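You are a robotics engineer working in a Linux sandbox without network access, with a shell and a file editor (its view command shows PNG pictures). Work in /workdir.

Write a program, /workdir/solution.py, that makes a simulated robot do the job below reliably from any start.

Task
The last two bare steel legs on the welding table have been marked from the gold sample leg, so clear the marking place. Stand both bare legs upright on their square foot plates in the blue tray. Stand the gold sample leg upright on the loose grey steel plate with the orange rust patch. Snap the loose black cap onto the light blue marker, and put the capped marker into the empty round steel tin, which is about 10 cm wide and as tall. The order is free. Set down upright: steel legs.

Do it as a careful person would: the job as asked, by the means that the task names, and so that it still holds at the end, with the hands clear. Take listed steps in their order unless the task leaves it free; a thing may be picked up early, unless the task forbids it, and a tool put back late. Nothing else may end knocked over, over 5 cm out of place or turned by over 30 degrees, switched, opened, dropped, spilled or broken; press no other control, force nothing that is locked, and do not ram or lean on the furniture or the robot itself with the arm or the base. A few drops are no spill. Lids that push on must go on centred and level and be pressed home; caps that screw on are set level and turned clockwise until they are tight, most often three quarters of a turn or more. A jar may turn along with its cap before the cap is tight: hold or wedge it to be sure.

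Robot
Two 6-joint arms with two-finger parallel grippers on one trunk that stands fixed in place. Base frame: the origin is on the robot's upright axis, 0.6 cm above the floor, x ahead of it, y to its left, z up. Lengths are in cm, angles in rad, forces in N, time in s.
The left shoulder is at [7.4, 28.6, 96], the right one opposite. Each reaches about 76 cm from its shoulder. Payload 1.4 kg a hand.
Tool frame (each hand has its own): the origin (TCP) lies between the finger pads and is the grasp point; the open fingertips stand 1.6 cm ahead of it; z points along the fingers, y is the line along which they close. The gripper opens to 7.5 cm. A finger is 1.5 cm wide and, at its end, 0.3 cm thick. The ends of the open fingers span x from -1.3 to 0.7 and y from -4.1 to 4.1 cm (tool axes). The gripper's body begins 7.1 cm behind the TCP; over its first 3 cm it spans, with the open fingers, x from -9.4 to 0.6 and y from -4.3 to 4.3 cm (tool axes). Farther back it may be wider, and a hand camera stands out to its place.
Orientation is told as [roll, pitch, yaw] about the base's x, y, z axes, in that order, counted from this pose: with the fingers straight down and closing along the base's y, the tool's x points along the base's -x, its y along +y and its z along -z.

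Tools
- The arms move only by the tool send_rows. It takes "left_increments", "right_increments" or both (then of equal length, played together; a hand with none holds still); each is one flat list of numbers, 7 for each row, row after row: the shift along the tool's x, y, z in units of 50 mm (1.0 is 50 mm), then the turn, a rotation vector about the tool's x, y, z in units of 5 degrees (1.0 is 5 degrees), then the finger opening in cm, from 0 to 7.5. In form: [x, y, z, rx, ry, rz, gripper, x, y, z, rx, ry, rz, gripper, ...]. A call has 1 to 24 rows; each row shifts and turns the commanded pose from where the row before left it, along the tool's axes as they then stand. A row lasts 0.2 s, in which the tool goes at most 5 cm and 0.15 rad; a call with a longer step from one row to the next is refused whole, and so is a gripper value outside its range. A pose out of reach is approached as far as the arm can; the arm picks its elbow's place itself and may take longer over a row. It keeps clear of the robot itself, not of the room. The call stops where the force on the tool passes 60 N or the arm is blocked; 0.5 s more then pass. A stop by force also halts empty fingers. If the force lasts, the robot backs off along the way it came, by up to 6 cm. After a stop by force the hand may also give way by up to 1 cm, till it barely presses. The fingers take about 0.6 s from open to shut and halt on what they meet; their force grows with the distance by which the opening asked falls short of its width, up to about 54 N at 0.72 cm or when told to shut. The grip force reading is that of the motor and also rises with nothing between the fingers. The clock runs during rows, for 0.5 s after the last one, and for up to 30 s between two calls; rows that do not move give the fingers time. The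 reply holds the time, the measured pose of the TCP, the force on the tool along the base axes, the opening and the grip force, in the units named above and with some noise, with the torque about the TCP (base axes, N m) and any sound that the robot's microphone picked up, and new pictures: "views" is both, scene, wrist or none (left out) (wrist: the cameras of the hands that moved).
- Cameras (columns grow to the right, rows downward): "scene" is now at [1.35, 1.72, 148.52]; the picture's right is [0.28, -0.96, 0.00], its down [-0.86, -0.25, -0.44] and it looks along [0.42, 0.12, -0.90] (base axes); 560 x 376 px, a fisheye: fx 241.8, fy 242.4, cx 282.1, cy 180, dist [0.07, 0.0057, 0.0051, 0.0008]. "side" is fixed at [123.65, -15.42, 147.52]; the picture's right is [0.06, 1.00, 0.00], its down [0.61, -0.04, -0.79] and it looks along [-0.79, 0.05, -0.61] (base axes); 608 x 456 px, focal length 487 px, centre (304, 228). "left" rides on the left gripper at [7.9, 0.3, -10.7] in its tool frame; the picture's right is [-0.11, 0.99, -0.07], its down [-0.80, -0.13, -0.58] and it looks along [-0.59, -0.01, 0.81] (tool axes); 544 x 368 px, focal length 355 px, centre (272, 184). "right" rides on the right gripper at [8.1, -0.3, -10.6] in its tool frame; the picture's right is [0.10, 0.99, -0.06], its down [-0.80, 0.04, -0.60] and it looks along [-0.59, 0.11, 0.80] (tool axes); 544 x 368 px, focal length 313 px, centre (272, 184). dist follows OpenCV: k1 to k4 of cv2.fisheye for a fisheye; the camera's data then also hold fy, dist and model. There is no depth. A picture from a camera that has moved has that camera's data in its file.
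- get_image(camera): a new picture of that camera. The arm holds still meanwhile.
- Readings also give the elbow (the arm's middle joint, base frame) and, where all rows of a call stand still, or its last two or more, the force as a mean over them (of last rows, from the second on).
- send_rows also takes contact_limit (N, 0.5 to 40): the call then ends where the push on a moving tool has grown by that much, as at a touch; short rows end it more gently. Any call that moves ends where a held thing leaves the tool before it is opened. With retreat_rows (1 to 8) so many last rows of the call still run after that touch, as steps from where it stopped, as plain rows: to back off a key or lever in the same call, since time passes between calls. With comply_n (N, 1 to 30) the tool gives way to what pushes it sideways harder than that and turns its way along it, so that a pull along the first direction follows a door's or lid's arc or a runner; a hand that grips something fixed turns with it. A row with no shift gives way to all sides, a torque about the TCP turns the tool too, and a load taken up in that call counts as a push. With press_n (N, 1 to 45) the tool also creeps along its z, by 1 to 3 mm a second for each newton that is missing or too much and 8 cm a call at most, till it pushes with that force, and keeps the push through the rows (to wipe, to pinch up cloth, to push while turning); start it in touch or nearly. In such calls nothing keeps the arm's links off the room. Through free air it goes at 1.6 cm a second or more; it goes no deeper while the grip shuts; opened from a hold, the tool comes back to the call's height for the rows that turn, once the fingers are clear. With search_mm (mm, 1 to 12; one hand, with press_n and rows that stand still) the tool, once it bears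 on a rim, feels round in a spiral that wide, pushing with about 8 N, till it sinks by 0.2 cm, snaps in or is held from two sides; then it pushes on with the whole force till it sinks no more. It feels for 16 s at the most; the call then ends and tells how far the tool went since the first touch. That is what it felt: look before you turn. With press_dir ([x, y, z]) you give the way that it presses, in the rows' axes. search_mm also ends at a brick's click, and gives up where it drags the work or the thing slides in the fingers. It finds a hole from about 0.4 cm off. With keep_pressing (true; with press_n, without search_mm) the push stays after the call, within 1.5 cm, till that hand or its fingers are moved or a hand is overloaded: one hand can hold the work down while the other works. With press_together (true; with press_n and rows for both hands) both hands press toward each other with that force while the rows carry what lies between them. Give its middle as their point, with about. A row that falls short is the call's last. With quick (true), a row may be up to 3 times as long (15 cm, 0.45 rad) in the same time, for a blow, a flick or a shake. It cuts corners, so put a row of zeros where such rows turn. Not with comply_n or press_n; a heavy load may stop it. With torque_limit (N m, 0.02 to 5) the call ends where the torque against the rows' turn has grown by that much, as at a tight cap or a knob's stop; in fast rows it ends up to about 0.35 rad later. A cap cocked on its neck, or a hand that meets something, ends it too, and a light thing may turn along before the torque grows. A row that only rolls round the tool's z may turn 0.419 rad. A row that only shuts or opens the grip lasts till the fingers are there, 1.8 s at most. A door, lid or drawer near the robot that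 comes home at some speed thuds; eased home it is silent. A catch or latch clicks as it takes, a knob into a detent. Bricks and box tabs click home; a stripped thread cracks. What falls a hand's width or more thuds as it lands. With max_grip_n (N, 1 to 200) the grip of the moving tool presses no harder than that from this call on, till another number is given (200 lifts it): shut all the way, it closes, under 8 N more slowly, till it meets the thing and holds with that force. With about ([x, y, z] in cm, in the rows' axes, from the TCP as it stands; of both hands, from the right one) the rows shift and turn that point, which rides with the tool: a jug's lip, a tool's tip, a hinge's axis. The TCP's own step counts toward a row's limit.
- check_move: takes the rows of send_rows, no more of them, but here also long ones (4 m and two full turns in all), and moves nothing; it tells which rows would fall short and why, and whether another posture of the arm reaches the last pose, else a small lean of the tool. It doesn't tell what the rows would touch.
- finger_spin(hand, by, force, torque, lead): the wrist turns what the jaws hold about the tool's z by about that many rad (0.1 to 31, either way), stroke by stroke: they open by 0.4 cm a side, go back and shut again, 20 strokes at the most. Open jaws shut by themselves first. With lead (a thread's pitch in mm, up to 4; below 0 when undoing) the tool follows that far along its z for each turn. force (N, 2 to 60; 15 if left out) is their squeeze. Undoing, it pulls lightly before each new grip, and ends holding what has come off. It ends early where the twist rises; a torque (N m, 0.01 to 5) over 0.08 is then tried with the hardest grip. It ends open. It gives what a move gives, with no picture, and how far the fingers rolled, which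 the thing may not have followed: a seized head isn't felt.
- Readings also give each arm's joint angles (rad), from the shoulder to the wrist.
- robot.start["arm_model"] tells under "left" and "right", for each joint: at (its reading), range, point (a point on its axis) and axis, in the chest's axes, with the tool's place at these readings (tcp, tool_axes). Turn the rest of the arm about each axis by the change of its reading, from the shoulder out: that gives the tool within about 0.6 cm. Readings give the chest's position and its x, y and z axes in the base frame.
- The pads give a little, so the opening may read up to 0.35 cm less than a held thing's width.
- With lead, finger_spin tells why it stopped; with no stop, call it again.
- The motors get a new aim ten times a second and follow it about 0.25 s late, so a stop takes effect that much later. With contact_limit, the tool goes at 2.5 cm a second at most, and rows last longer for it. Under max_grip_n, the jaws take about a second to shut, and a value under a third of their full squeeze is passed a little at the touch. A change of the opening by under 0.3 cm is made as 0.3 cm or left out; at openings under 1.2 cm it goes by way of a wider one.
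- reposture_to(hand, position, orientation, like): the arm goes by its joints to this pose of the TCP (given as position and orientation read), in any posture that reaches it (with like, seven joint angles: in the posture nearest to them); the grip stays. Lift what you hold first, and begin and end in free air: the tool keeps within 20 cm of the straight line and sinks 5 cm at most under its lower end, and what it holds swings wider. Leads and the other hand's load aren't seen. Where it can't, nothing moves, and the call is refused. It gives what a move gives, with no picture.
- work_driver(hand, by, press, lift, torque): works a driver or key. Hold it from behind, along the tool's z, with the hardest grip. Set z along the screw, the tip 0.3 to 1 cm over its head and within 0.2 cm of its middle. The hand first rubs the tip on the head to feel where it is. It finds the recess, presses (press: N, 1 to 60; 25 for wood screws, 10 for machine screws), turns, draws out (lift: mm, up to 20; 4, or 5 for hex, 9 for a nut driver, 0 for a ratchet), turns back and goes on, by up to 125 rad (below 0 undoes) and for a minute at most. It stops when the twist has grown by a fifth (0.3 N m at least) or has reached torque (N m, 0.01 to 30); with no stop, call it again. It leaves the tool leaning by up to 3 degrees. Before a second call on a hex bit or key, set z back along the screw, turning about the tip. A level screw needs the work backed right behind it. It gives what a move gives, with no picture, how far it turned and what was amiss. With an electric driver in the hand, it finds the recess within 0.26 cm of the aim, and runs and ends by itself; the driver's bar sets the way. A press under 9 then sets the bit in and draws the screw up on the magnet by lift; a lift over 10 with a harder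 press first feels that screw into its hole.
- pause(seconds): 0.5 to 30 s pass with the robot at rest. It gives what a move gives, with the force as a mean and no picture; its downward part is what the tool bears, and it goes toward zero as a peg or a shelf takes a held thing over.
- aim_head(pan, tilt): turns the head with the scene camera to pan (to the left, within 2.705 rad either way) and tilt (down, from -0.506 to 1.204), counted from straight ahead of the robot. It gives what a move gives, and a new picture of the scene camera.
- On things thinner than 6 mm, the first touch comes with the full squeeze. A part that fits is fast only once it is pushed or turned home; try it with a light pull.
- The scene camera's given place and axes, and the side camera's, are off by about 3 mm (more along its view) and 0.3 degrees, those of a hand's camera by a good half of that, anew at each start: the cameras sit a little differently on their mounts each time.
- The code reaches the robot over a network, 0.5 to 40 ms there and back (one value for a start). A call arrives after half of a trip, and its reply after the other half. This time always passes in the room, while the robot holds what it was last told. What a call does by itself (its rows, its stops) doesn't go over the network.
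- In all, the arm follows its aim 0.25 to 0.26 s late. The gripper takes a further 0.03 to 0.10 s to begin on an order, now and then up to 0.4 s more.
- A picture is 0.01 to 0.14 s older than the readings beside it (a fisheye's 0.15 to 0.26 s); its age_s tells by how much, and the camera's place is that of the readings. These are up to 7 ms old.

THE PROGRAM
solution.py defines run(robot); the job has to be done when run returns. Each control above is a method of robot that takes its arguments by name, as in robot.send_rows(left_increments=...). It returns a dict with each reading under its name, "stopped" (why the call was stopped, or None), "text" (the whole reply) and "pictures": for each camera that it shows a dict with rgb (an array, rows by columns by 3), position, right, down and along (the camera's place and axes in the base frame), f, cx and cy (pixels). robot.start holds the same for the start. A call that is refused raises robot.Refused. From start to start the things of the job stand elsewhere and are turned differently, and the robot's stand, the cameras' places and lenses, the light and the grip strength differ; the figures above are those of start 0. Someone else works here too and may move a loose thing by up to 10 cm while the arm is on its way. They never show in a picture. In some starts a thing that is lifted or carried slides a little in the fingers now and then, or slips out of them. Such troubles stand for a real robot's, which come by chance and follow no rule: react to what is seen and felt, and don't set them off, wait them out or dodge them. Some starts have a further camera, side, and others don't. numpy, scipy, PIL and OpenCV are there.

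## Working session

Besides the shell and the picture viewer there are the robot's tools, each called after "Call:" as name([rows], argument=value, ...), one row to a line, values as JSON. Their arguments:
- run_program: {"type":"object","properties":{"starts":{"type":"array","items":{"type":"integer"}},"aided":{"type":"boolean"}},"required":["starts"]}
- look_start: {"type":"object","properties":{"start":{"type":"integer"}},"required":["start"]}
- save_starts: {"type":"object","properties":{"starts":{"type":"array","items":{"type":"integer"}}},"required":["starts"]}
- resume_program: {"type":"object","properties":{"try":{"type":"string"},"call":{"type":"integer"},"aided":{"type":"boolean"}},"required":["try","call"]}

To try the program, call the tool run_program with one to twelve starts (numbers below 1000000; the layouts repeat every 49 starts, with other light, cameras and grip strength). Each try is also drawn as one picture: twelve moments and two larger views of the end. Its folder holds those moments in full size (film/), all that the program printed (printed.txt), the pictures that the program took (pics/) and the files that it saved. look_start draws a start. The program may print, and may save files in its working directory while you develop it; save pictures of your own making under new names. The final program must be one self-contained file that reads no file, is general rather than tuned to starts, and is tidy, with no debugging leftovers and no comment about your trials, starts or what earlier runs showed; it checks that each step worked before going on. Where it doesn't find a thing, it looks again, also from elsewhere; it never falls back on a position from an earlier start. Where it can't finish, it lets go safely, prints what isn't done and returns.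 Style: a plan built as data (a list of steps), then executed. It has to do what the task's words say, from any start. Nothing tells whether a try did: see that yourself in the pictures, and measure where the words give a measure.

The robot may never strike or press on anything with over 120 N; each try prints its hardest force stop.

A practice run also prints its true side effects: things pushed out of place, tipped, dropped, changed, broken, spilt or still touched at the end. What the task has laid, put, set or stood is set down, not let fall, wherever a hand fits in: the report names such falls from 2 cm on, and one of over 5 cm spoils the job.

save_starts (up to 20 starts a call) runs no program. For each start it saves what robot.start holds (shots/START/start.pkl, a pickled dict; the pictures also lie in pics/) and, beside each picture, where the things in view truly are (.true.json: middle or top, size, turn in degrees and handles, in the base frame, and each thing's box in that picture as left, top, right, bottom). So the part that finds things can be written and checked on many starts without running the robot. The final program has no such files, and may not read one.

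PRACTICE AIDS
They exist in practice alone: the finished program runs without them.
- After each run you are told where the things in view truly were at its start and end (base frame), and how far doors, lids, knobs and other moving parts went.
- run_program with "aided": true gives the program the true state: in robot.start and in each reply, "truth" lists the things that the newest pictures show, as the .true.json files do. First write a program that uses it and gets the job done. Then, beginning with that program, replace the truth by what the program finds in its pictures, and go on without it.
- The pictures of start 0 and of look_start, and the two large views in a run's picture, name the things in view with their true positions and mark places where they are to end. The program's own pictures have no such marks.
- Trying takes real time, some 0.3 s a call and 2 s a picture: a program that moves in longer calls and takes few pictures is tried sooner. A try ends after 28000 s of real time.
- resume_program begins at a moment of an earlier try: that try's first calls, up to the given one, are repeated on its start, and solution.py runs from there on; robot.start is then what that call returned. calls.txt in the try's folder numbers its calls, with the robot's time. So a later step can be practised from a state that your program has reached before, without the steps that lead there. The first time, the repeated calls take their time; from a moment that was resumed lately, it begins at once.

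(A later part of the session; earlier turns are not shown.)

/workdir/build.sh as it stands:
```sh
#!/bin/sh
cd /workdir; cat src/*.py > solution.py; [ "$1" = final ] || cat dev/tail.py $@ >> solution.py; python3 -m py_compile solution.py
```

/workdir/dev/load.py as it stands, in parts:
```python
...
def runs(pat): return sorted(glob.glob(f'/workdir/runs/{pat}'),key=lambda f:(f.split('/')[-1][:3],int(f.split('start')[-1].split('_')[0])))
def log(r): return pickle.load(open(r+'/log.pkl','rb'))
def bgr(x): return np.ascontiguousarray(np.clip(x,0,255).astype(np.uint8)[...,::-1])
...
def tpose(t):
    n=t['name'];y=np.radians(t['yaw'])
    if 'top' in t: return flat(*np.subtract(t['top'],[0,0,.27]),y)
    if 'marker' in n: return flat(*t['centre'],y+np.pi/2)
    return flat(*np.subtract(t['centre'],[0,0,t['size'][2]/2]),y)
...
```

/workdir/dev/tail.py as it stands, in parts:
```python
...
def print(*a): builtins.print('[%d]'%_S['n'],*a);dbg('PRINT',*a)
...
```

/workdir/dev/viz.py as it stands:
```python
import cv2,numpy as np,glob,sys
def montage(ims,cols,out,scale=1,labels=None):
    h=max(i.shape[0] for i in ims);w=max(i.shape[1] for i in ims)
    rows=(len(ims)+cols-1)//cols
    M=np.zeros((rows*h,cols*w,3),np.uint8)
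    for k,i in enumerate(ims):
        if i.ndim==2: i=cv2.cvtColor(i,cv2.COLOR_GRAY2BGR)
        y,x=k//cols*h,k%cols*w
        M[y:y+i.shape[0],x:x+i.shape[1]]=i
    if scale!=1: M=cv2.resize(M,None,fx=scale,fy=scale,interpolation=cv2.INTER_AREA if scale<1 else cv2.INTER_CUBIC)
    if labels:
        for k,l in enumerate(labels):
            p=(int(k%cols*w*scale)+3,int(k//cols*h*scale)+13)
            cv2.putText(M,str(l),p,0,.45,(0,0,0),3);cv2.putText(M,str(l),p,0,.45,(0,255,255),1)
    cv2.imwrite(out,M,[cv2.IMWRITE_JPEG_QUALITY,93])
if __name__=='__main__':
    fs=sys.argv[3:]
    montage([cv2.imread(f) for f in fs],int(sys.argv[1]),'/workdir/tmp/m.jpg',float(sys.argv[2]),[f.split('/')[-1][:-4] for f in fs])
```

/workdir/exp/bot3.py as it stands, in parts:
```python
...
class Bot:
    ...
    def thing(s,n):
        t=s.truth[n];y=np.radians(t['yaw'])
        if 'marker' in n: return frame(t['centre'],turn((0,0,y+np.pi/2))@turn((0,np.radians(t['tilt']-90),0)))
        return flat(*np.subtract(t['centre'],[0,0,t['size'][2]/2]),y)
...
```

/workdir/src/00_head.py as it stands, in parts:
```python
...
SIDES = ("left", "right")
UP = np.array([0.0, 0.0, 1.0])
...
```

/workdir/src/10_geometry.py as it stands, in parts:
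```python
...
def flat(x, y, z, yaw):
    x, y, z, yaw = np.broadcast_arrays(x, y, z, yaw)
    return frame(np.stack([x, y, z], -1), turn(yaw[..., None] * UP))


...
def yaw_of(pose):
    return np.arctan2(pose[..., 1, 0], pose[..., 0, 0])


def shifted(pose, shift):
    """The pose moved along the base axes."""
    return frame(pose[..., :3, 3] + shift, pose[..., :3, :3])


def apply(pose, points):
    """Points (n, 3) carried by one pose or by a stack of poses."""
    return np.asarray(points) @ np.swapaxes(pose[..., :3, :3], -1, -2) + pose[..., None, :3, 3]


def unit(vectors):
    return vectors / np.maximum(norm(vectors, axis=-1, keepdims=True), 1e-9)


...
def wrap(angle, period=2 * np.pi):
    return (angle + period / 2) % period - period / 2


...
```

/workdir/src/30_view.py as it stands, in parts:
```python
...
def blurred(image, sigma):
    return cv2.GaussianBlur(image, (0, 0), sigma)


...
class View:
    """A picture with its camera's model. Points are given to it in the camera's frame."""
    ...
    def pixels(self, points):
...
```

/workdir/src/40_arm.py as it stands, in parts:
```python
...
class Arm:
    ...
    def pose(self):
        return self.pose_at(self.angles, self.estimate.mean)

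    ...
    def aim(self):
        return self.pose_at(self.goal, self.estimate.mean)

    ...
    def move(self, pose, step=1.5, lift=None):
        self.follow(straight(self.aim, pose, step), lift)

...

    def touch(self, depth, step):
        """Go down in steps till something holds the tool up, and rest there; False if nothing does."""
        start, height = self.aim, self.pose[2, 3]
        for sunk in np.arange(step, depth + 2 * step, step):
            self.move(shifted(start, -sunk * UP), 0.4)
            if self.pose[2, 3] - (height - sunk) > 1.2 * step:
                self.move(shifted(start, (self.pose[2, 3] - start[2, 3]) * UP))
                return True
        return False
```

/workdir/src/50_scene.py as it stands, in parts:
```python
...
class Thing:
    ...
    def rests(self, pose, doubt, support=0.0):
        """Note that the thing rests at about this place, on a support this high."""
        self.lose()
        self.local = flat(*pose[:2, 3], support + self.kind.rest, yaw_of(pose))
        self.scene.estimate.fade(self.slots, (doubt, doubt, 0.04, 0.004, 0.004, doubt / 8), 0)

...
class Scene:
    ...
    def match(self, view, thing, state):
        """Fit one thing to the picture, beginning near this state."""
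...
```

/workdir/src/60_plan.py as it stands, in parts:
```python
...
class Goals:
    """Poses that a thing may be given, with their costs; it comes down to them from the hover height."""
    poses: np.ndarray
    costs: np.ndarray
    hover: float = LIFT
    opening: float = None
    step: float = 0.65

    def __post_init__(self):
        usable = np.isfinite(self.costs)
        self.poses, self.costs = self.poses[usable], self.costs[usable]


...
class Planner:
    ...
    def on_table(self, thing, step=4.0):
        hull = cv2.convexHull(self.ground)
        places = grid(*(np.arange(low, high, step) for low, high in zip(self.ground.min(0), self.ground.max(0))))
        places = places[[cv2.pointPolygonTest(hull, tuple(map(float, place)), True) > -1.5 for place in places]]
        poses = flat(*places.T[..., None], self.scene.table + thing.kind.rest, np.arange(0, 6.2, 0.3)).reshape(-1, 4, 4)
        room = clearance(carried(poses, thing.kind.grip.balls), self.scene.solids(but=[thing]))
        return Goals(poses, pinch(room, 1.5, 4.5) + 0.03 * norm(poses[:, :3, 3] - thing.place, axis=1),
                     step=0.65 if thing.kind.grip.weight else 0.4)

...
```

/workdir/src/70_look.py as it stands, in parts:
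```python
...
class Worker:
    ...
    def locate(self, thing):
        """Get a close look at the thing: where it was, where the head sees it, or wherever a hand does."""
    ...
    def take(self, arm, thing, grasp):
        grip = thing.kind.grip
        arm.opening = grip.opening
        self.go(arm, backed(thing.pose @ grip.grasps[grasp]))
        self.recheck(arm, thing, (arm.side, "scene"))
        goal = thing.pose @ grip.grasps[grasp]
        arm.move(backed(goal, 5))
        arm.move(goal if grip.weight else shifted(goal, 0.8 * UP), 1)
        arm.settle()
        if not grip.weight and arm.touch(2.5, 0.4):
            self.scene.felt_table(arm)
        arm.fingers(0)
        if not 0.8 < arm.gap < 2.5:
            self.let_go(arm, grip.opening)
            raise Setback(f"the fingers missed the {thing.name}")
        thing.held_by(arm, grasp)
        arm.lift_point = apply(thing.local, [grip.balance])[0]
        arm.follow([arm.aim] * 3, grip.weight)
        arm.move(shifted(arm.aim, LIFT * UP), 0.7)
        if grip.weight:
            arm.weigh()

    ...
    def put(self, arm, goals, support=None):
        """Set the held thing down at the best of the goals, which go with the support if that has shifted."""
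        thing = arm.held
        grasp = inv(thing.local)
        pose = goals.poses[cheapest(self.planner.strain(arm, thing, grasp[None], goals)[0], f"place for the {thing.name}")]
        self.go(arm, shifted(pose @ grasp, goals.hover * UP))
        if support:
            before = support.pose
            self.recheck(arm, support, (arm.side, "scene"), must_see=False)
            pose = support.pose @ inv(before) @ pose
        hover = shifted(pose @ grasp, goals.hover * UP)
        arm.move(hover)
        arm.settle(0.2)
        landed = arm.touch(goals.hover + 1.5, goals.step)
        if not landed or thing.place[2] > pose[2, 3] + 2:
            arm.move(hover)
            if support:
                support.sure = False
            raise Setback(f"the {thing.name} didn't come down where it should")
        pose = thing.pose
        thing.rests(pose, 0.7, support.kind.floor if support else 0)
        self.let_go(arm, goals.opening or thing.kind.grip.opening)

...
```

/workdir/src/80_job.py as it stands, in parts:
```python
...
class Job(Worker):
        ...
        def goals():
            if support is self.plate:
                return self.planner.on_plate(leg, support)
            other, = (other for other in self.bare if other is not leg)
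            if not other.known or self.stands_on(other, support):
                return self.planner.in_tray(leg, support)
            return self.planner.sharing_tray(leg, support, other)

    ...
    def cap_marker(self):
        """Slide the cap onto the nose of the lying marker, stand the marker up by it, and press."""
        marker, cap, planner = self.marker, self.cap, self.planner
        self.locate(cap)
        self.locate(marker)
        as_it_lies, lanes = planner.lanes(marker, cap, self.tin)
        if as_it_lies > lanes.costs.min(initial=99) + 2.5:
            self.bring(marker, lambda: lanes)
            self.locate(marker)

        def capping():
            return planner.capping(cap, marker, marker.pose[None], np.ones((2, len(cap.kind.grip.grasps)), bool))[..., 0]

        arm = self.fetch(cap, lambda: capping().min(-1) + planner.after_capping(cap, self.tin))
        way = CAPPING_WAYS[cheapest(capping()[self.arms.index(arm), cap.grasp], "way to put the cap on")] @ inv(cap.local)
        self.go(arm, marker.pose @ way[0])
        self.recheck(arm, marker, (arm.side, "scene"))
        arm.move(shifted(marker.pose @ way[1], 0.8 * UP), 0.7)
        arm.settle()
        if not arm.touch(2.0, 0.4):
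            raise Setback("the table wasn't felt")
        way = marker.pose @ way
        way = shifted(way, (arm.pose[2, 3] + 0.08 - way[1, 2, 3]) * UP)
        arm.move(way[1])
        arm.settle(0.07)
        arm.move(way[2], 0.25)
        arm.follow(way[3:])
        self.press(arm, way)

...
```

View /workdir/start0/pics/000_side.png

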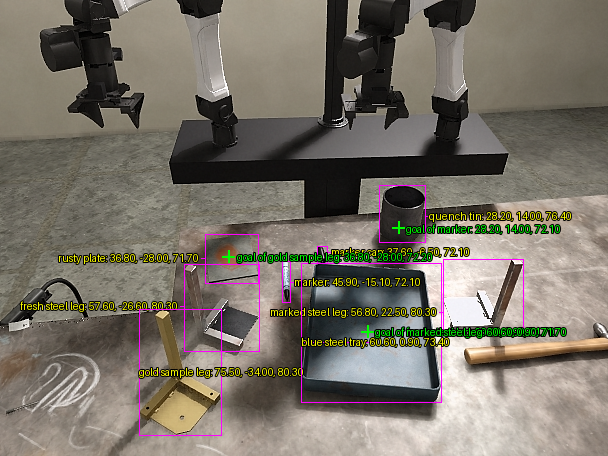

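```bash
cd /workdir && export OPENBLAS_NUM_THREADS=1 && cat dev/truth.py && cat > dev/t_cap.py <<'E'
exec(open('/workdir/dev/load.py').read())
ims=[];lab=[]
for r in runs('006*')+runs('012*')+runs('010*'):
    for n,k,x in log(r):
        for cam,p in (x.get('pictures') or {}).items():
            T={t['name']:t for t in x.get('truth') or []}
            if cam in SIDES and 'marker cap' in T and 'centre' in T['marker cap'] and T['marker cap']['tilt']==90:
                t=T['marker cap'];P=tpose(t);e=apply(inv(P),[p['position']])[0]
                if norm(e)>36: continue
                v=View(cam,p);q=v.pixels(apply(inv(v.told_pose)@P,[(0,0,0),(1,0,0)]));d=unit(q[1]-q[0])
                g=blurred(v.colour[...,0],v.focal[0]/norm(e)*.6);yy,xx=np.mgrid[:368,:544]
                g=g+((xx-q[0,0])**2+(yy-q[0,1])**2)/60**2
                c=np.unravel_index(g.argmin(),g.shape)[::-1];w=int(v.focal[0]/norm(e)*6.5)
                if min(c)<w/3 or c[0]>544-w/3 or c[1]>250: continue
                im=cv2.getRectSubPix(bgr(p['rgb']),(w,w),tuple(map(float,c)));im=cv2.resize(im,(200,200),interpolation=cv2.INTER_CUBIC);im=(255*(im/255.)**.55).astype(np.uint8)
                cv2.circle(im,tuple((100+92*d).astype(int)),4,(0,0,255),-1)
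                ims.append(im);lab.append('%d %.0f %s'%(np.degrees(np.arccos(unit(e)[0])),norm(e),r.split('start')[-1]))
o=np.argsort([int(l.split()[0]) for l in lab]);o=o[np.linspace(0,len(o)-1,min(40,len(o))).astype(int)];print(len(ims))
montage([ims[i] for i in o],8,'tmp/m.jpg',1,[lab[i] for i in o])
E
python3 dev/t_cap.py
```

```text
import json,glob,pickle
def truth(s):
    T={}
    for f in glob.glob(f'/workdir/shots/{s}/pics/*.true.json'):
        for t in json.load(open(f))['things']:
            n=t['name']+(' top' if 'top' in t else '')
            T[n]=t
    return T
def start(s): return pickle.load(open(f'/workdir/shots/{s}/start.pkl','rb'))
38
```

View /workdir/tmp/m.jpg

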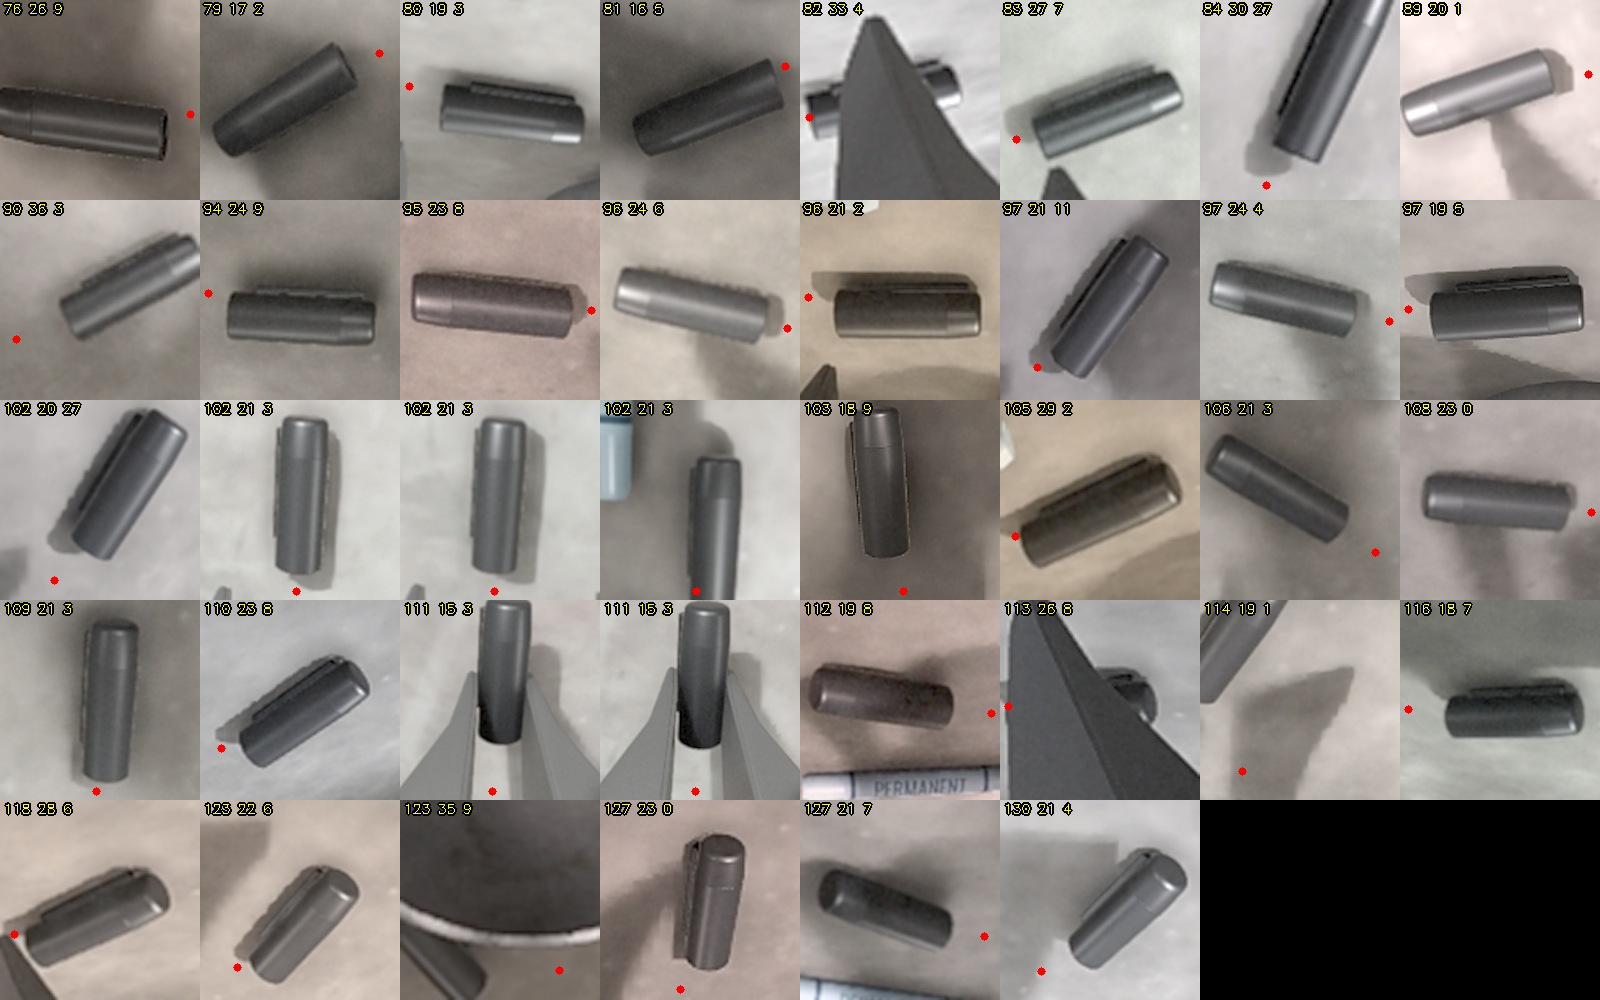

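```bash
cd /workdir && export OPENBLAS_NUM_THREADS=1 && python3 - <<'E'
exec(open('/workdir/dev/load.py').read())
L=log('runs/012_start3')
for a,b,sd in ((70,86,'left'),(120,131,'right'),(182,191,'right'),(243,260,'right'),(273,283,'right'),(321,329,'right')):
    print(a,b)
    z=np.array([L[i][2][sd+'_position'][2] for i in range(a,b) if sd+'_position' in L[i][2]]);print(np.diff(z))
    print(np.array([L[i][2][sd+'_force'][2] for i in range(a+1,b) if sd+'_position' in L[i][2]]))
print(L[84][2]['text'])
E
sed -n 1,30p runs/012_start3/printed.txt
```

```text
70 86
[-0.25  0.08 -0.37 -0.95 -0.66 -0.56 -0.5  -0.78 -0.36 -0.69 -0.62 -0.74  0.12 -0.18 -0.32]
[-7.6 -8.  -6.8 -6.3 -9.6 -6.7 -8.1 -7.4 -7.7 -6.8 -7.7 -8.1 -6.2 -6.7 -0.3]
120 131
[-0.31 -0.07 -1.05 -0.23 -0.47 -0.82 -0.65 -0.55 -0.36  0.22]
[-8.5 -7.2 -8.7 -8.5 -5.8 -9.6 -6.1 -8.2 -7.1 -9.7]
182 191
[-0.06 -0.28 -0.39 -0.66 -0.36 -0.66 -0.11  0.15]
[ -6.6 -10.9  -7.5  -8.3  -5.9  -9.2  -6.7  -8.5]
243 260
[-0.5   0.03  0.   -0.5  -1.   -0.43 -0.57 -0.26 -0.9  -0.34 -0.74 -0.48 -0.77 -0.37  0.83 -1.28]
[ -5.7 -10.6  -8.8  -6.4  -6.7  -7.1  -9.4  -6.5  -7.6  -6.3  -6.6  -8.   -7.1  -6.9  -6.6  -1.5]
273 283
[-0.03  0.04 -0.01  0.07 -0.31 -0.18 -0.04  0.02  0.02]
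[-0.3 -2.4 -0.1  0.6  0.3  2.9  3.8  1.1  0.7]
321 329
[ 0.25  0.08 -0.31 -0.03 -0.13 -0.18  0.14]
[ 0.7  0.7 -0.2 -0.8 -0.5  1.7  0.7]
time: 226.2
left_position: [66.54, -2.4, 87.25]
left_orientation: [-0.204, -1.213, -0.914]
left_force: [-13.2, 5.5, -6.7]
left_wrist_torque: [-0.11, 0.01, -0.05]
left_finger_gap: 1.6
left_grip_force: 54.9
left_joint angles: [0.342, 1.223, 0.0, 0.768, 0.058, 0.84, -0.258]
left_elbow: [31.29, 20.99, 105.0]
right_position: [-9.66, -51.16, 101.31]
right_orientation: [0.0, -0.269, -2.197]
right_force: [-2.3, -1.7, 1.5]
right_wrist_torque: [0.04, 0.01, 0.01]
right_finger_gap: 7.5
right_grip_force: 0.2
right_joint angles: [-2.208, -0.106, 0.0, 1.782, 1.197, 1.567, -0.01]
right_elbow: [6.5, -29.39, 122.3]
left joints allow a turn about the tool's z of: [1.745, -0.524]
chest position: [0.03, 0.02, 95.98]
chest axes: [[1.0, 0.0, -0.0002], [0.0, 1.0, 0.0], [0.0002, 0.0, 1.0]]
head pan, tilt: [-0.002, 0.949]
[131] stand the second bare leg in the tray: the second bare leg didn't come down where it should
[191] stand the second bare leg in the tray: the second bare leg didn't come down where it should
[342] snap the cap onto the marker: the cap didn't snap on
[413] snap the cap onto the marker: the cap didn't snap on
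[481] snap the cap onto the marker: the cap didn't snap on
[549] snap the cap onto the marker: the cap didn't snap on
[549] Not done: snap the cap onto the marker; put the capped marker into the tin; stand the gold leg on the rusty plate
```

```bash
cd /workdir && python3 - <<'E'
import re
def sub(f,a,b):
    s=open(f).read();assert s.count(a)==1,(f,a,s.count(a));open(f,'w').write(s.replace(a,b))
s=open('src/40_arm.py').read()
i=s.index('    def touch(')
s=s[:i]+'''    def touch(self, distance, doubt=1.5):
        """Go down by about this distance till something holds the tool up, and rest there; False if nothing does."""
        start, step = self.aim, 0.75 if self.lift else 0.4
        near = max(distance - 0.8, step)
        for sunk in [*np.arange(near - 3, 1, -3)[::-1], *np.arange(near, distance + doubt + 2 * step, step)]:
            self.move(shifted(start, -sunk * UP), 0.6)
            if self.pose[2, 3] - self.aim[2, 3] > 1.3 * step:
                self.move(shifted(start, (self.pose[2, 3] - start[2, 3]) * UP))
                return True
        return False
'''
open('src/40_arm.py','w').write(s)
sub('src/60_plan.py',"    step: float = 0.65\n","")
sub('src/60_plan.py',''', axis=1),
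                     step=0.65 if thing.kind.grip.weight else 0.4)''',", axis=1))")
sub('src/70_look.py',"arm.touch(2.5, 0.4)","arm.touch(0.8)")
sub('src/70_look.py',"arm.touch(goals.hover + 1.5, goals.step)","arm.touch(goals.hover)")
sub('src/80_job.py',"arm.touch(2.0, 0.4)","arm.touch(0.8)")
sub('src/80_job.py','''        self.locate(marker)
        as_it''','''        self.locate(marker)
        if not getattr(self, "o", 0) and abs(wrap(yaw_of(cap.pose) - yaw_of(marker.pose))) > 1.57:
            cap.rests(cap.pose @ flat(0, 0, 0, np.pi), 0.3)
        self.o = 1
        as_it''')
E
cat > dev/sub.py <<'E'
def sub(f,a,b):
    f='/workdir/'+f;s=open(f).read();assert s.count(a)==1,(f,a,s.count(a));open(f,'w').write(s.replace(a,b))
def method(f,name,new):
    """replace a def (any indent) by new text"""
    import re
    f='/workdir/'+f;L=open(f).read().split('\n')
    idx=[i for i,l in enumerate(L) if re.match(r'\s*(def|class) %s\b'%name,l)];assert len(idx)==1,(name,idx)
    i=idx[0];ind=len(L[i])-len(L[i].lstrip());j=i+1
    while j<len(L) and (not L[j].strip() or len(L[j])-len(L[j].lstrip())>ind): j+=1
    while not L[j-1].strip(): j-=1
    if not new.strip(): j+=1
    open(f,'w').write('\n'.join(L[:i]+(new.strip('\n').split('\n') if new.strip() else [])+L[j:]))
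E
./build.sh
```

```text
(no output)
```

Call:
run_program(starts=[0,2,3,4,5,6,8,9,10,11,12,14], aided=true)

```text
start 0: the program ran to its end; ended at 1011 s after 310 calls; force stops 0; side effects: leg work tipped; leg work was dropped, not set down; fresh steel leg was let fall 9 cm into its place; picture: runs/013_start0/film.png
truly, at the start (base frame, cm): fresh steel leg middle [57.6, -26.6, 80.3], turned 63.0 degrees; blue steel tray top [60.6, 0.9, 71.7], turned 171.0 degrees; marked steel leg middle [56.8, 22.5, 80.3], turned 179.0 degrees; gold sample leg middle [75.5, -34.0, 80.3], turned -34.0 degrees; rusty plate middle [36.8, -28.0, 71.7], turned 10.0 degrees; marker middle [45.9, -15.1, 72.1], turned -89.0 degrees; quench tin middle [28.2, 14.0, 76.4], turned 45.0 degrees; marker cap middle [37.6, -6.5, 72.1], turned -86.0 degrees; blue steel tray middle [60.6, 0.9, 73.4], turned 171.0 degrees
truly, at the end (base frame, cm): fresh steel leg middle [51.0, -29.4, 76.2], turned -2.0 degrees; blue steel tray top [60.6, 0.9, 71.7], turned 171.0 degrees; marked steel leg middle [56.8, 22.5, 80.3], turned 179.0 degrees; gold sample leg middle [75.5, -34.0, 80.3], turned -34.0 degrees; rusty plate middle [36.8, -28.0, 71.7], turned 10.0 degrees; marker middle [45.9, -15.1, 72.1], turned -89.0 degrees; quench tin middle [28.2, 14.0, 76.4], turned 45.0 degrees; marker cap middle [37.6, -6.5, 72.1], turned -86.0 degrees; blue steel tray middle [60.6, 0.9, 73.4], turned 171.0 degrees; hammer middle [67.8, 33.1, 72.9], turned 93.0 degrees
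truly, parts that move: drill switch turns from 0 (shut) to 90 (open) degrees: 0 at the start, 0 to 0 on the way, 0 at the end; drill chuck turns from 0 (shut) to 360 (open) degrees: 0 at the start, 0 to 0 on the way, 0 at the end; drill feed lever turns from 0 (shut) to 150 (open) degrees: -0 at the start, -0 to -0 on the way, -0 at the end; torch trigger slides from 0 (shut) to 5 (open) mm: -0 at the start, -0 to -0 on the way, -0 at the end
[71] stand the first bare leg in the tray: the right arm was stopped: stopped in row 11 (right hand): the held thing left the tool; the commanded pose is now the measured one
[154] stand the first bare leg in the tray: the first bare leg is nowhere to be seen
[224] stand the first bare leg in the tray: the first bare leg is nowhere to be seen
[310] stand the first bare leg in the tray: the first bare leg is nowhere to be seen
[310] Not done: stand the first bare leg in the tray; stand the second bare leg in the tray; snap the cap onto the marker; put the capped marker into the tin; stand the gold leg on the rusty plate

start 2: the program ran to its end; ended at 380 s after 149 calls; force stops 0; side effects: leg is still touched; picture: runs/013_start2/film.png
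truly, at the start (base frame, cm): fresh steel leg middle [51.8, -31.6, 81.0], turned -105.0 degrees; blue steel tray top [67.6, -3.3, 72.4], turned -90.0 degrees; marked steel leg middle [52.3, 37.5, 81.0], turned 53.0 degrees; gold sample leg middle [70.4, -25.3, 81.0], turned 2.0 degrees; rusty plate middle [30.1, -22.2, 72.4], turned 60.0 degrees; marker middle [38.5, -6.2, 72.8], turned -105.0 degrees; quench tin middle [27.0, 13.7, 77.1], turned 128.0 degrees; marker cap middle [32.5, 0.3, 72.8], turned -94.0 degrees; tape scrap middle [41.1, -64.5, 72.3], its own corners [[39.5, -63.1, 72.2], [40.4, -66.5, 72.6], [42.7, -65.8, 72.6], [41.8, -62.4, 72.2]], 100% lying open
truly, at the end (base frame, cm): fresh steel leg middle [51.8, -31.6, 81.0], turned -105.0 degrees; blue steel tray top [67.6, -3.3, 72.4], turned -90.0 degrees; marked steel leg middle [50.9, 20.3, 83.1], turned 35.0 degrees; gold sample leg middle [70.4, -25.3, 81.0], turned 2.0 degrees; rusty plate middle [30.1, -22.2, 72.4], turned 60.0 degrees; marker middle [38.5, -6.2, 72.8], turned -105.0 degrees; quench tin middle [27.0, 13.7, 77.1], turned 128.0 degrees; marker cap middle [32.5, 0.3, 72.9], turned -93.0 degrees; blue steel tray middle [67.6, -3.3, 74.1], turned -90.0 degrees; hammer middle [76.0, 35.2, 73.7], turned 96.0 degrees
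truly, parts that move: torch trigger slides from 0 (shut) to 5 (open) mm: -0 at the start, -0 to -0 on the way, -0 at the end
[79] stand the first bare leg in the tray: the first bare leg didn't come down where it should
[103] stand the first bare leg in the tray: the first bare leg isn't seen in its place
[140] stand the first bare leg in the tray: the first bare leg didn't come down where it should
[149] stand the first bare leg in the tray: the first bare leg didn't come down where it should
[149] Not done: stand the first bare leg in the tray; stand the second bare leg in the tray; snap the cap onto the marker; put the capped marker into the tin; stand the gold leg on the rusty plate

start 3: the program ran to its end; ended at 683 s after 310 calls; force stops 0; side effects: marker/cap is still touched; picture: runs/013_start3/film.png
truly, at the start (base frame, cm): fresh steel leg middle [62.1, -25.8, 81.8], turned 20.0 degrees; blue steel tray top [73.6, -1.8, 73.2], turned 118.0 degrees; marked steel leg middle [54.4, 34.8, 81.8], turned 76.0 degrees; gold sample leg middle [74.1, -32.1, 81.8], turned -108.0 degrees; rusty plate middle [36.1, -17.0, 73.2], turned -42.0 degrees; marker middle [43.4, 0.0, 73.6], turned -75.0 degrees; quench tin middle [27.0, 15.8, 77.9], turned -28.0 degrees; marker cap middle [35.7, 5.5, 73.6], turned -91.0 degrees; tape scrap middle [47.1, -58.8, 73.1], its own corners [[45.4, -57.5, 72.9], [46.5, -60.9, 73.4], [48.8, -60.1, 73.4], [47.7, -56.7, 72.9]], 100% lying open
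truly, at the end (base frame, cm): fresh steel leg middle [79.1, -5.3, 82.2], turned 13.0 degrees; blue steel tray top [73.6, -1.8, 73.2], turned 118.0 degrees; marked steel leg middle [66.5, 2.6, 82.2], turned 12.0 degrees; gold sample leg middle [74.1, -32.1, 81.8], turned -108.0 degrees; rusty plate middle [36.1, -17.0, 73.2], turned -42.0 degrees; marker middle [49.4, -8.7, 81.7], turned -43.0 degrees; quench tin middle [27.0, 15.8, 77.9], turned -28.0 degrees; marker cap middle [49.5, -8.7, 87.2], turned -27.0 degrees; blue steel tray middle [73.6, -1.8, 74.9], turned 118.0 degrees
truly, parts that move: torch trigger slides from 0 (shut) to 5 (open) mm: -0 at the start, -0 to -0 on the way, -0 at the end; drill switch turns from 0 (shut) to 90 (open) degrees: 0 at the start, 0 to 0 on the way, 0 at the end
[165] stand the second bare leg in the tray: the second bare leg didn't come down where it should
[310] put the capped marker into the tin: there is no free way for the right arm
[310] put the capped marker into the tin: there is no free way for the right arm
[310] put the capped marker into the tin: there is no free way for the right arm
[310] put the capped marker into the tin: there is no free way for the right arm
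[310] Not done: stand the first bare leg in the tray; put the capped marker into the tin; stand the gold leg on the rusty plate

start 4: the program ran to its end; ended at 847 s after 369 calls; force stops 0; side effects: marker/cap is still touched; picture: runs/013_start4/film.png
truly, at the start (base frame, cm): fresh steel leg middle [57.0, -33.6, 81.9], turned -83.0 degrees; blue steel tray top [69.7, 3.8, 73.2], turned 93.0 degrees; marked steel leg middle [39.8, 33.7, 81.9], turned 111.0 degrees; gold sample leg middle [70.4, -31.7, 81.9], turned -53.0 degrees; rusty plate middle [40.1, -21.9, 73.2], turned -157.0 degrees; marker middle [43.0, -11.2, 73.6], turned -95.0 degrees; quench tin middle [24.9, 20.4, 78.0], turned -111.0 degrees; marker cap middle [33.6, -1.0, 73.7], turned -85.0 degrees; tape scrap middle [51.6, -63.8, 73.2], its own corners [[49.7, -62.7, 73.0], [51.2, -65.9, 73.5], [53.4, -64.9, 73.5], [51.9, -61.7, 73.0]], 100% lying open
truly, at the end (base frame, cm): fresh steel leg middle [67.5, -2.2, 82.3], turned -87.0 degrees; marked steel leg middle [66.0, 8.9, 82.3], turned -178.0 degrees; gold sample leg middle [70.4, -31.7, 81.9], turned -53.0 degrees; rusty plate middle [40.1, -21.9, 73.2], turned -157.0 degrees; marker middle [53.3, 19.0, 73.7], turned 165.0 degrees; quench tin middle [24.9, 20.4, 78.0], turned -111.0 degrees; marker cap middle [51.1, 9.2, 77.6], turned -20.0 degrees; blue steel tray middle [69.7, 3.8, 75.0], turned 93.0 degrees; hammer middle [64.6, 39.6, 74.5], turned 103.0 degrees
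truly, parts that move: drill switch turns from 0 (shut) to 90 (open) degrees: 0 at the start, 0 to 0 on the way, 0 at the end; torch trigger slides from 0 (shut) to 5 (open) mm: -0 at the start, -0 to -0 on the way, -0 at the end; drill chuck turns from 0 (shut) to 360 (open) degrees: 0 at the start, 0 to 0 on the way, 0 at the end
[238] snap the cap onto the marker: the cap didn't snap on
[296] snap the cap onto the marker: the cap didn't snap on
[333] snap the cap onto the marker: the marker isn't seen in its place
[369] snap the cap onto the marker: the marker isn't seen in its place
[369] Not done: snap the cap onto the marker; put the capped marker into the tin; stand the gold leg on the rusty plate

start 5: the program ran to its end; ended at 632 s after 281 calls; force stops 0; side effects: tray was pushed out of place; leg work is still touched; picture: runs/013_start5/film.png
truly, at the start (base frame, cm): fresh steel leg middle [43.3, -22.3, 81.5], turned -168.0 degrees; blue steel tray top [71.9, -0.1, 72.9], turned 170.0 degrees; marked steel leg middle [59.6, 29.7, 81.5], turned -57.0 degrees; gold sample leg middle [79.4, -26.9, 81.5], turned -11.0 degrees; rusty plate middle [27.6, -23.6, 72.9], turned 12.0 degrees; marker middle [45.2, -7.7, 73.3], turned -107.0 degrees; quench tin middle [35.6, 12.7, 77.6], turned 74.0 degrees; marker cap middle [36.5, 1.7, 73.4], turned -91.0 degrees; tape scrap middle [48.0, -62.5, 72.8], its own corners [[46.3, -61.2, 72.7], [47.4, -64.6, 73.1], [49.7, -63.8, 73.1], [48.6, -60.5, 72.7]], 100% lying open
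truly, at the end (base frame, cm): fresh steel leg middle [68.0, 8.3, 86.9], turned -4.0 degrees; blue steel tray top [73.6, 5.3, 72.9], turned 176.0 degrees; marked steel leg middle [67.9, 9.4, 81.9], turned -100.0 degrees; gold sample leg middle [79.4, -26.9, 81.5], turned -11.0 degrees; rusty plate middle [27.6, -23.6, 72.9], turned 12.0 degrees; marker middle [45.2, -7.7, 73.3], turned -107.0 degrees; quench tin middle [35.6, 12.7, 77.6], turned 74.0 degrees; blue steel tray middle [73.6, 5.3, 74.6], turned 176.0 degrees; marker cap middle [36.5, 1.7, 73.4], turned -91.0 degrees; steel plate middle [98.2, 26.0, 72.9], turned -110.0 degrees
truly, parts that move: torch trigger slides from 0 (shut) to 5 (open) mm: -0 at the start, -0 to -0 on the way, -0 at the end; drill switch turns from 0 (shut) to 90 (open) degrees: 0 at the start, 0 to 0 on the way, 0 at the end; drill chuck turns from 0 (shut) to 360 (open) degrees: 0 at the start, 0 to 0 on the way, 0 at the end
[187] stand the second bare leg in the tray: the second bare leg didn't come down where it should
[226] stand the second bare leg in the tray: the blue tray has moved
[281] stand the second bare leg in the tray: the second bare leg didn't come down where it should
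[281] Not done: stand the first bare leg in the tray; stand the second bare leg in the tray; snap the cap onto the marker; put the capped marker into the tin; stand the gold leg on the rusty plate

start 6: the program ran to its end; ended at 557 s after 247 calls; force stops 0; side effects: leg is still touched; picture: runs/013_start6/film.png
truly, at the start (base frame, cm): fresh steel leg middle [62.4, -31.3, 80.5], turned -162.0 degrees; blue steel tray top [76.2, 0.3, 71.9], turned 161.0 degrees; marked steel leg middle [61.9, 25.9, 80.5], turned 67.0 degrees; gold sample leg middle [76.7, -26.5, 80.5], turned -12.0 degrees; rusty plate middle [43.9, -23.8, 71.9], turned -165.0 degrees; marker middle [46.7, -4.4, 72.3], turned -86.0 degrees; quench tin middle [40.8, 22.5, 76.6], turned -15.0 degrees; marker cap middle [38.6, 1.7, 72.3], turned -84.0 degrees
truly, at the end (base frame, cm): fresh steel leg middle [62.4, -31.3, 80.5], turned -162.0 degrees; blue steel tray top [76.2, 0.3, 71.9], turned 161.0 degrees; marked steel leg middle [54.7, 12.7, 83.2], turned 70.0 degrees; gold sample leg middle [76.7, -26.5, 80.5], turned -12.0 degrees; rusty plate middle [43.9, -23.8, 71.9], turned -165.0 degrees; marker middle [46.7, -4.4, 72.3], turned -86.0 degrees; quench tin middle [40.8, 22.5, 76.6], turned -15.0 degrees; marker cap middle [38.6, 1.7, 72.3], turned -84.0 degrees; blue steel tray middle [76.2, 0.3, 73.6], turned 161.0 degrees
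truly, parts that move: drill switch turns from 0 (shut) to 90 (open) degrees: 0 at the start, 0 to 0 on the way, 0 at the end; torch trigger slides from 0 (shut) to 5 (open) mm: -0 at the start, -0 to -0 on the way, -0 at the end
[138] stand the first bare leg in the tray: the first bare leg didn't come down where it should
[187] stand the first bare leg in the tray: the first bare leg didn't come down where it should
[237] stand the first bare leg in the tray: the first bare leg didn't come down where it should
[247] stand the first bare leg in the tray: the first bare leg didn't come down where it should
[247] Not done: stand the first bare leg in the tray; stand the second bare leg in the tray; snap the cap onto the marker; put the capped marker into the tin; stand the gold leg on the rusty plate

start 8: the program ran to its end; ended at 906 s after 433 calls; force stops 0; side effects: marker/cap is still touched; picture: runs/013_start8/film.png
truly, at the start (base frame, cm): fresh steel leg middle [59.4, -20.6, 80.2], turned -16.0 degrees; blue steel tray top [73.2, -0.7, 71.6], turned 173.0 degrees; marked steel leg middle [55.0, 36.6, 80.2], turned 118.0 degrees; gold sample leg middle [74.2, -25.8, 80.2], turned 27.0 degrees; rusty plate middle [27.9, -19.9, 71.6], turned 83.0 degrees; marker middle [42.5, -6.4, 72.0], turned -69.0 degrees; quench tin middle [37.3, 22.0, 76.3], turned 142.0 degrees; marker cap middle [36.0, 0.0, 72.0], turned -88.0 degrees; tape scrap middle [51.2, -63.5, 71.5], its own corners [[49.5, -62.3, 71.4], [50.8, -65.5, 71.8], [53.0, -64.6, 71.8], [51.7, -61.4, 71.4]], 100% lying open
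truly, at the end (base frame, cm): fresh steel leg middle [78.7, -4.3, 80.6], turned -81.0 degrees; blue steel tray top [73.2, -0.7, 71.6], turned 173.0 degrees; marked steel leg middle [65.9, 2.9, 80.6], turned 173.0 degrees; gold sample leg middle [74.2, -25.8, 80.2], turned 27.0 degrees; rusty plate middle [27.9, -19.9, 71.6], turned 83.0 degrees; marker middle [42.5, 1.3, 72.0], turned 134.0 degrees; quench tin middle [37.3, 22.0, 76.3], turned 142.0 degrees; marker cap middle [35.7, -5.4, 75.9], turned -47.0 degrees; blue steel tray middle [73.2, -0.7, 73.3], turned 173.0 degrees
truly, parts that move: drill switch turns from 0 (shut) to 90 (open) degrees: 0 at the start, 0 to 0 on the way, 0 at the end; torch trigger slides from 0 (shut) to 5 (open) mm: -0 at the start, -0 to -0 on the way, -0 at the end; drill chuck turns from 0 (shut) to 360 (open) degrees: 0 at the start, 0 to 0 on the way, 0 at the end; drill feed lever turns from 0 (shut) to 150 (open) degrees: -0 at the start, -0 to -0 on the way, -0 at the end
[79] stand the first bare leg in the tray: the first bare leg didn't come down where it should
[258] snap the cap onto the marker: the cap didn't snap on
[324] snap the cap onto the marker: the cap didn't snap on
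[395] snap the cap onto the marker: the marker isn't seen in its place
[433] snap the cap onto the marker: the marker isn't seen in its place
[433] Not done: snap the cap onto the marker; put the capped marker into the tin; stand the gold leg on the rusty plate

start 9: the program ran to its end; ended at 1156 s after 569 calls; force stops 0; side effects: none; picture: runs/013_start9/film.png
truly, at the start (base frame, cm): fresh steel leg middle [61.1, -15.2, 81.6], turned -17.0 degrees; blue steel tray top [70.5, 15.6, 72.9], turned 82.0 degrees; marked steel leg middle [53.6, 42.8, 81.6], turned -52.0 degrees; gold sample leg middle [80.0, -16.5, 81.6], turned -76.0 degrees; rusty plate middle [41.1, -10.9, 72.9], turned 164.0 degrees; marker middle [45.3, 8.3, 73.3], turned -73.0 degrees; quench tin middle [25.1, 21.3, 77.7], turned -76.0 degrees; marker cap middle [34.9, 13.7, 73.4], turned -84.0 degrees; tape scrap middle [54.5, -48.6, 72.9], its own corners [[52.7, -47.5, 72.7], [54.2, -50.7, 73.2], [56.4, -49.7, 73.2], [54.8, -46.5, 72.7]], 100% lying open
truly, at the end (base frame, cm): fresh steel leg middle [71.1, 21.5, 82.0], turned -8.0 degrees; blue steel tray top [70.5, 15.6, 72.9], turned 82.0 degrees; marked steel leg middle [66.4, 10.0, 82.0], turned -9.0 degrees; gold sample leg middle [40.7, -11.2, 82.1], turned -16.0 degrees; rusty plate middle [41.1, -10.9, 72.9], turned 164.0 degrees; marker middle [24.6, 20.0, 78.8], turned -124.0 degrees; quench tin middle [25.1, 21.3, 77.7], turned -76.0 degrees; marker cap middle [24.5, 17.1, 83.4], turned -63.0 degrees; tape scrap middle [54.5, -48.6, 72.9], its own corners [[52.7, -47.5, 72.7], [54.2, -50.7, 73.2], [56.4, -49.7, 73.2], [54.8, -46.5, 72.7]], 100% lying open
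truly, parts that move: torch trigger slides from 0 (shut) to 5 (open) mm: -0 at the start, -0 to -0 on the way, -0 at the end
[101] stand the first bare leg in the tray: the first bare leg didn't come down where it should
[180] stand the second bare leg in the tray: the second bare leg didn't come down where it should
[189] stand the second bare leg in the tray: the second bare leg didn't come down where it should
[328] snap the cap onto the marker: the cap didn't snap on
[393] snap the cap onto the marker: the cap didn't snap on
[569] All steps are done.

start 10: the program ran to its end; ended at 310 s after 126 calls; force stops 0; side effects: leg work is still touched; picture: runs/013_start10/film.png
truly, at the start (base frame, cm): fresh steel leg middle [55.6, -28.4, 80.2], turned -167.0 degrees; blue steel tray top [69.1, 2.2, 71.5], turned -174.0 degrees; marked steel leg middle [51.7, 38.1, 80.2], turned 50.0 degrees; gold sample leg middle [72.2, -19.0, 80.2], turned 174.0 degrees; rusty plate middle [28.3, -22.5, 71.5], turned -52.0 degrees; marker middle [46.5, -4.6, 71.9], turned -94.0 degrees; quench tin middle [39.0, 25.9, 76.3], turned -2.0 degrees; marker cap middle [38.0, 2.9, 72.0], turned -88.0 degrees; tape scrap middle [53.2, -60.6, 71.4], its own corners [[51.4, -59.4, 71.3], [52.7, -62.7, 71.7], [55.0, -61.8, 71.7], [53.6, -58.5, 71.3]], 100% lying open
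truly, at the end (base frame, cm): fresh steel leg middle [52.0, -22.5, 80.3], turned -120.0 degrees; blue steel tray top [69.1, 2.2, 71.5], turned -174.0 degrees; marked steel leg middle [51.7, 38.1, 80.2], turned 50.0 degrees; gold sample leg middle [72.2, -19.0, 80.2], turned 174.0 degrees; rusty plate middle [28.3, -22.5, 71.5], turned -52.0 degrees; marker middle [46.5, -4.6, 71.9], turned -94.0 degrees; quench tin middle [39.0, 25.9, 76.3], turned -2.0 degrees; marker cap middle [38.0, 2.9, 72.0], turned -88.0 degrees; blue steel tray middle [69.1, 2.2, 73.3], turned -174.0 degrees; electrode stub middle [71.6, -52.4, 71.5], turned -153.0 degrees
truly, parts that move: torch trigger slides from 0 (shut) to 5 (open) mm: -0 at the start, -0 to -0 on the way, -0 at the end; drill switch turns from 0 (shut) to 90 (open) degrees: 0 at the start, 0 to 0 on the way, 0 at the end; drill chuck turns from 0 (shut) to 360 (open) degrees: 0 at the start, 0 to 0 on the way, 0 at the end
[99] stand the first bare leg in the tray: the first bare leg didn't come down where it should
[108] stand the first bare leg in the tray: the first bare leg didn't come down where it should
[117] stand the first bare leg in the tray: the first bare leg didn't come down where it should
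[126] stand the first bare leg in the tray: the first bare leg didn't come down where it should
[126] Not done: stand the first bare leg in the tray; stand the second bare leg in the tray; snap the cap onto the marker; put the capped marker into the tin; stand the gold leg on the rusty plate

start 11: the program ran to its end; ended at 901 s after 403 calls; force stops 0; side effects: marker/cap is still touched; picture: runs/013_start11/film.png
truly, at the start (base frame, cm): fresh steel leg middle [27.2, -58.4, 80.8], turned -125.0 degrees; blue steel tray top [55.1, -50.1, 72.2], turned -136.0 degrees; marked steel leg middle [74.3, -20.7, 80.8], turned -32.0 degrees; gold sample leg middle [34.9, -83.4, 80.8], turned -127.0 degrees; rusty plate middle [14.0, -49.8, 72.2], turned 47.0 degrees; marker middle [26.2, -37.4, 72.6], turned -132.0 degrees; quench tin middle [37.6, -11.1, 76.9], turned 14.0 degrees; marker cap middle [29.3, -24.1, 72.6], turned -142.0 degrees
truly, at the end (base frame, cm): fresh steel leg middle [50.8, -54.4, 81.2], turned -45.0 degrees; blue steel tray top [55.1, -50.1, 72.2], turned -136.0 degrees; marked steel leg middle [57.4, -43.5, 81.2], turned 44.0 degrees; gold sample leg middle [34.9, -83.4, 80.8], turned -127.0 degrees; rusty plate middle [14.0, -49.8, 72.2], turned 47.0 degrees; marker middle [9.6, -72.8, 72.6], turned 111.0 degrees; quench tin middle [37.6, -11.1, 76.9], turned 14.0 degrees; marker cap middle [24.8, -62.4, 76.5], turned 115.0 degrees; blue steel tray middle [55.1, -50.1, 73.9], turned -136.0 degrees; slotted angle iron middle [-0.8, -86.8, 73.2], turned -108.0 degrees; electrode stub middle [6.1, -90.4, 72.2], turned 141.0 degrees; steel clip middle [8.6, -96.6, 72.9], turned -120.0 degrees; tape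 scrap middle [-13.0, -73.8, 72.1], its own corners [[-13.1, -71.6, 71.9], [-15.0, -74.6, 72.4], [-12.9, -75.9, 72.4], [-11.1, -72.9, 71.9]], 100% lying open
truly, parts that move: welder switch turns from 0 (shut) to 90 (open) degrees: 0 at the start, 0 to 0 on the way, 0 at the end; torch trigger slides from 0 (shut) to 5 (open) mm: -0 at the start, -0 to -0 on the way, -0 at the end
[220] snap the cap onto the marker: the cap didn't snap on
[286] snap the cap onto the marker: the cap didn't snap on
[346] snap the cap onto the marker: the cap didn't snap on
[403] snap the cap onto the marker: the cap didn't snap on
[403] Not done: snap the cap onto the marker; put the capped marker into the tin; stand the gold leg on the rusty plate

start 12: the program ran to its end; ended at 839 s after 374 calls; force stops 0; side effects: none; picture: runs/013_start12/film.png
truly, at the start (base frame, cm): fresh steel leg middle [50.9, -10.7, 80.8], turned 4.0 degrees; blue steel tray top [69.6, 16.7, 72.1], turned -164.0 degrees; marked steel leg middle [49.7, 55.5, 80.8], turned 54.0 degrees; gold sample leg middle [75.1, -8.5, 80.8], turned -25.0 degrees; rusty plate middle [30.6, -8.3, 72.1], turned 53.0 degrees; marker middle [41.5, 4.1, 72.5], turned -68.0 degrees; quench tin middle [38.4, 25.0, 76.9], turned -121.0 degrees; marker cap middle [34.1, 12.0, 72.6], turned -85.0 degrees; tape scrap middle [52.3, -50.7, 72.0], its own corners [[50.4, -49.6, 71.9], [51.9, -52.8, 72.3], [54.1, -51.8, 72.3], [52.6, -48.6, 71.9]], 100% lying open
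truly, at the end (base frame, cm): fresh steel leg middle [64.2, 12.2, 81.2], turned 17.0 degrees; blue steel tray top [69.6, 16.7, 72.1], turned -164.0 degrees; marked steel leg middle [75.3, 20.9, 81.2], turned 16.0 degrees; gold sample leg middle [75.1, -8.5, 80.8], turned -25.0 degrees; rusty plate middle [30.6, -8.3, 72.1], turned 53.0 degrees; marker middle [44.3, -0.1, 72.5], turned 155.0 degrees; quench tin middle [38.4, 25.0, 76.9], turned -121.0 degrees; marker cap middle [38.8, 10.5, 72.6], turned -90.0 degrees; blue steel tray middle [69.6, 16.7, 73.9], turned -164.0 degrees
truly, parts that move: torch trigger slides from 0 (shut) to 5 (open) mm: -0 at the start, -0 to -0 on the way, -0 at the end; drill chuck turns from 0 (shut) to 360 (open) degrees: 0 at the start, 0 to 0 on the way, 0 at the end
[56] stand the first bare leg in the tray: the left arm was stopped: stopped in row 8 (left hand): the held thing left the tool; the commanded pose is now the measured one
[92] stand the first bare leg in the tray: the right arm was stopped: stopped in row 4 (right hand): the held thing left the tool; the commanded pose is now the measured one
[255] snap the cap onto the marker: the cap didn't snap on
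[317] snap the cap onto the marker: the cap didn't snap on
[351] snap the cap onto the marker: the fingers missed the marker
[374] snap the cap onto the marker: the fingers missed the marker
[374] Not done: snap the cap onto the marker; put the capped marker into the tin; stand the gold leg on the rusty plate

start 14: the program ran to its end; ended at 1117 s after 503 calls; force stops 0; side effects: marker/cap is still touched; picture: runs/013_start14/film.png
truly, at the start (base frame, cm): fresh steel leg middle [50.3, -22.7, 81.6], turned -97.0 degrees; blue steel tray top [69.1, 4.8, 73.0], turned 155.0 degrees; marked steel leg middle [45.3, 29.8, 81.6], turned 123.0 degrees; gold sample leg middle [60.3, -40.3, 81.6], turned -167.0 degrees; rusty plate middle [21.6, -19.9, 73.0], turned 11.0 degrees; marker middle [40.6, -11.0, 73.4], turned -98.0 degrees; quench tin middle [43.5, 9.9, 77.7], turned -109.0 degrees; marker cap middle [32.8, -0.2, 73.4], turned -97.0 degrees; tape scrap middle [37.9, -65.3, 72.9], its own corners [[36.4, -63.8, 72.8], [37.1, -67.3, 73.2], [39.5, -66.7, 73.2], [38.7, -63.3, 72.8]], 100% lying open
truly, at the end (base frame, cm): fresh steel leg middle [73.0, -0.5, 82.0], turned -25.0 degrees; blue steel tray top [69.1, 4.8, 73.0], turned 155.0 degrees; marked steel leg middle [62.6, 7.6, 82.0], turned 65.0 degrees; gold sample leg middle [60.3, -40.3, 81.6], turned -167.0 degrees; rusty plate middle [21.6, -19.9, 73.0], turned 11.0 degrees; marker middle [36.7, -28.1, 73.4], turned 168.0 degrees; quench tin middle [43.5, 9.9, 77.7], turned -109.0 degrees; marker cap middle [34.4, -37.9, 71.0], turned -14.0 degrees; welding torch middle [27.8, -72.8, 61.7], turned -97.0 degrees; slotted angle iron middle [53.2, -72.6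, 74.0], turned 21.0 degrees; wire welder plug middle [14.9, -20.2, 41.7], turned -97.0 degrees; steel clip middle [65.9, -70.3, 73.8], turned -92.0 degrees
truly, parts that move: torch trigger slides from 0 (shut) to 5 (open) mm: -0 at the start, -0 to -0 on the way, -0 at the end; drill switch turns from 0 (shut) to 90 (open) degrees: 0 at the start, 0 to 0 on the way, 0 at the end; drill chuck turns from 0 (shut) to 360 (open) degrees: 0 at the start, 0 to 0 on the way, 0 at the end; drill quill slides from 0 (shut) to 53 (open) mm: -0 at the start, -0 to -0 on the way, -0 at the end
[87] find the things: the rusty plate is nowhere to be seen
[211] stand the second bare leg in the tray: the second bare leg didn't come down where it should
[339] snap the cap onto the marker: the table wasn't felt
[395] snap the cap onto the marker: the table wasn't felt
[450] snap the cap onto the marker: the table wasn't felt
[503] snap the cap onto the marker: the table wasn't felt
[503] Not done: snap the cap onto the marker; put the capped marker into the tin; stand the gold leg on the rusty plate
```

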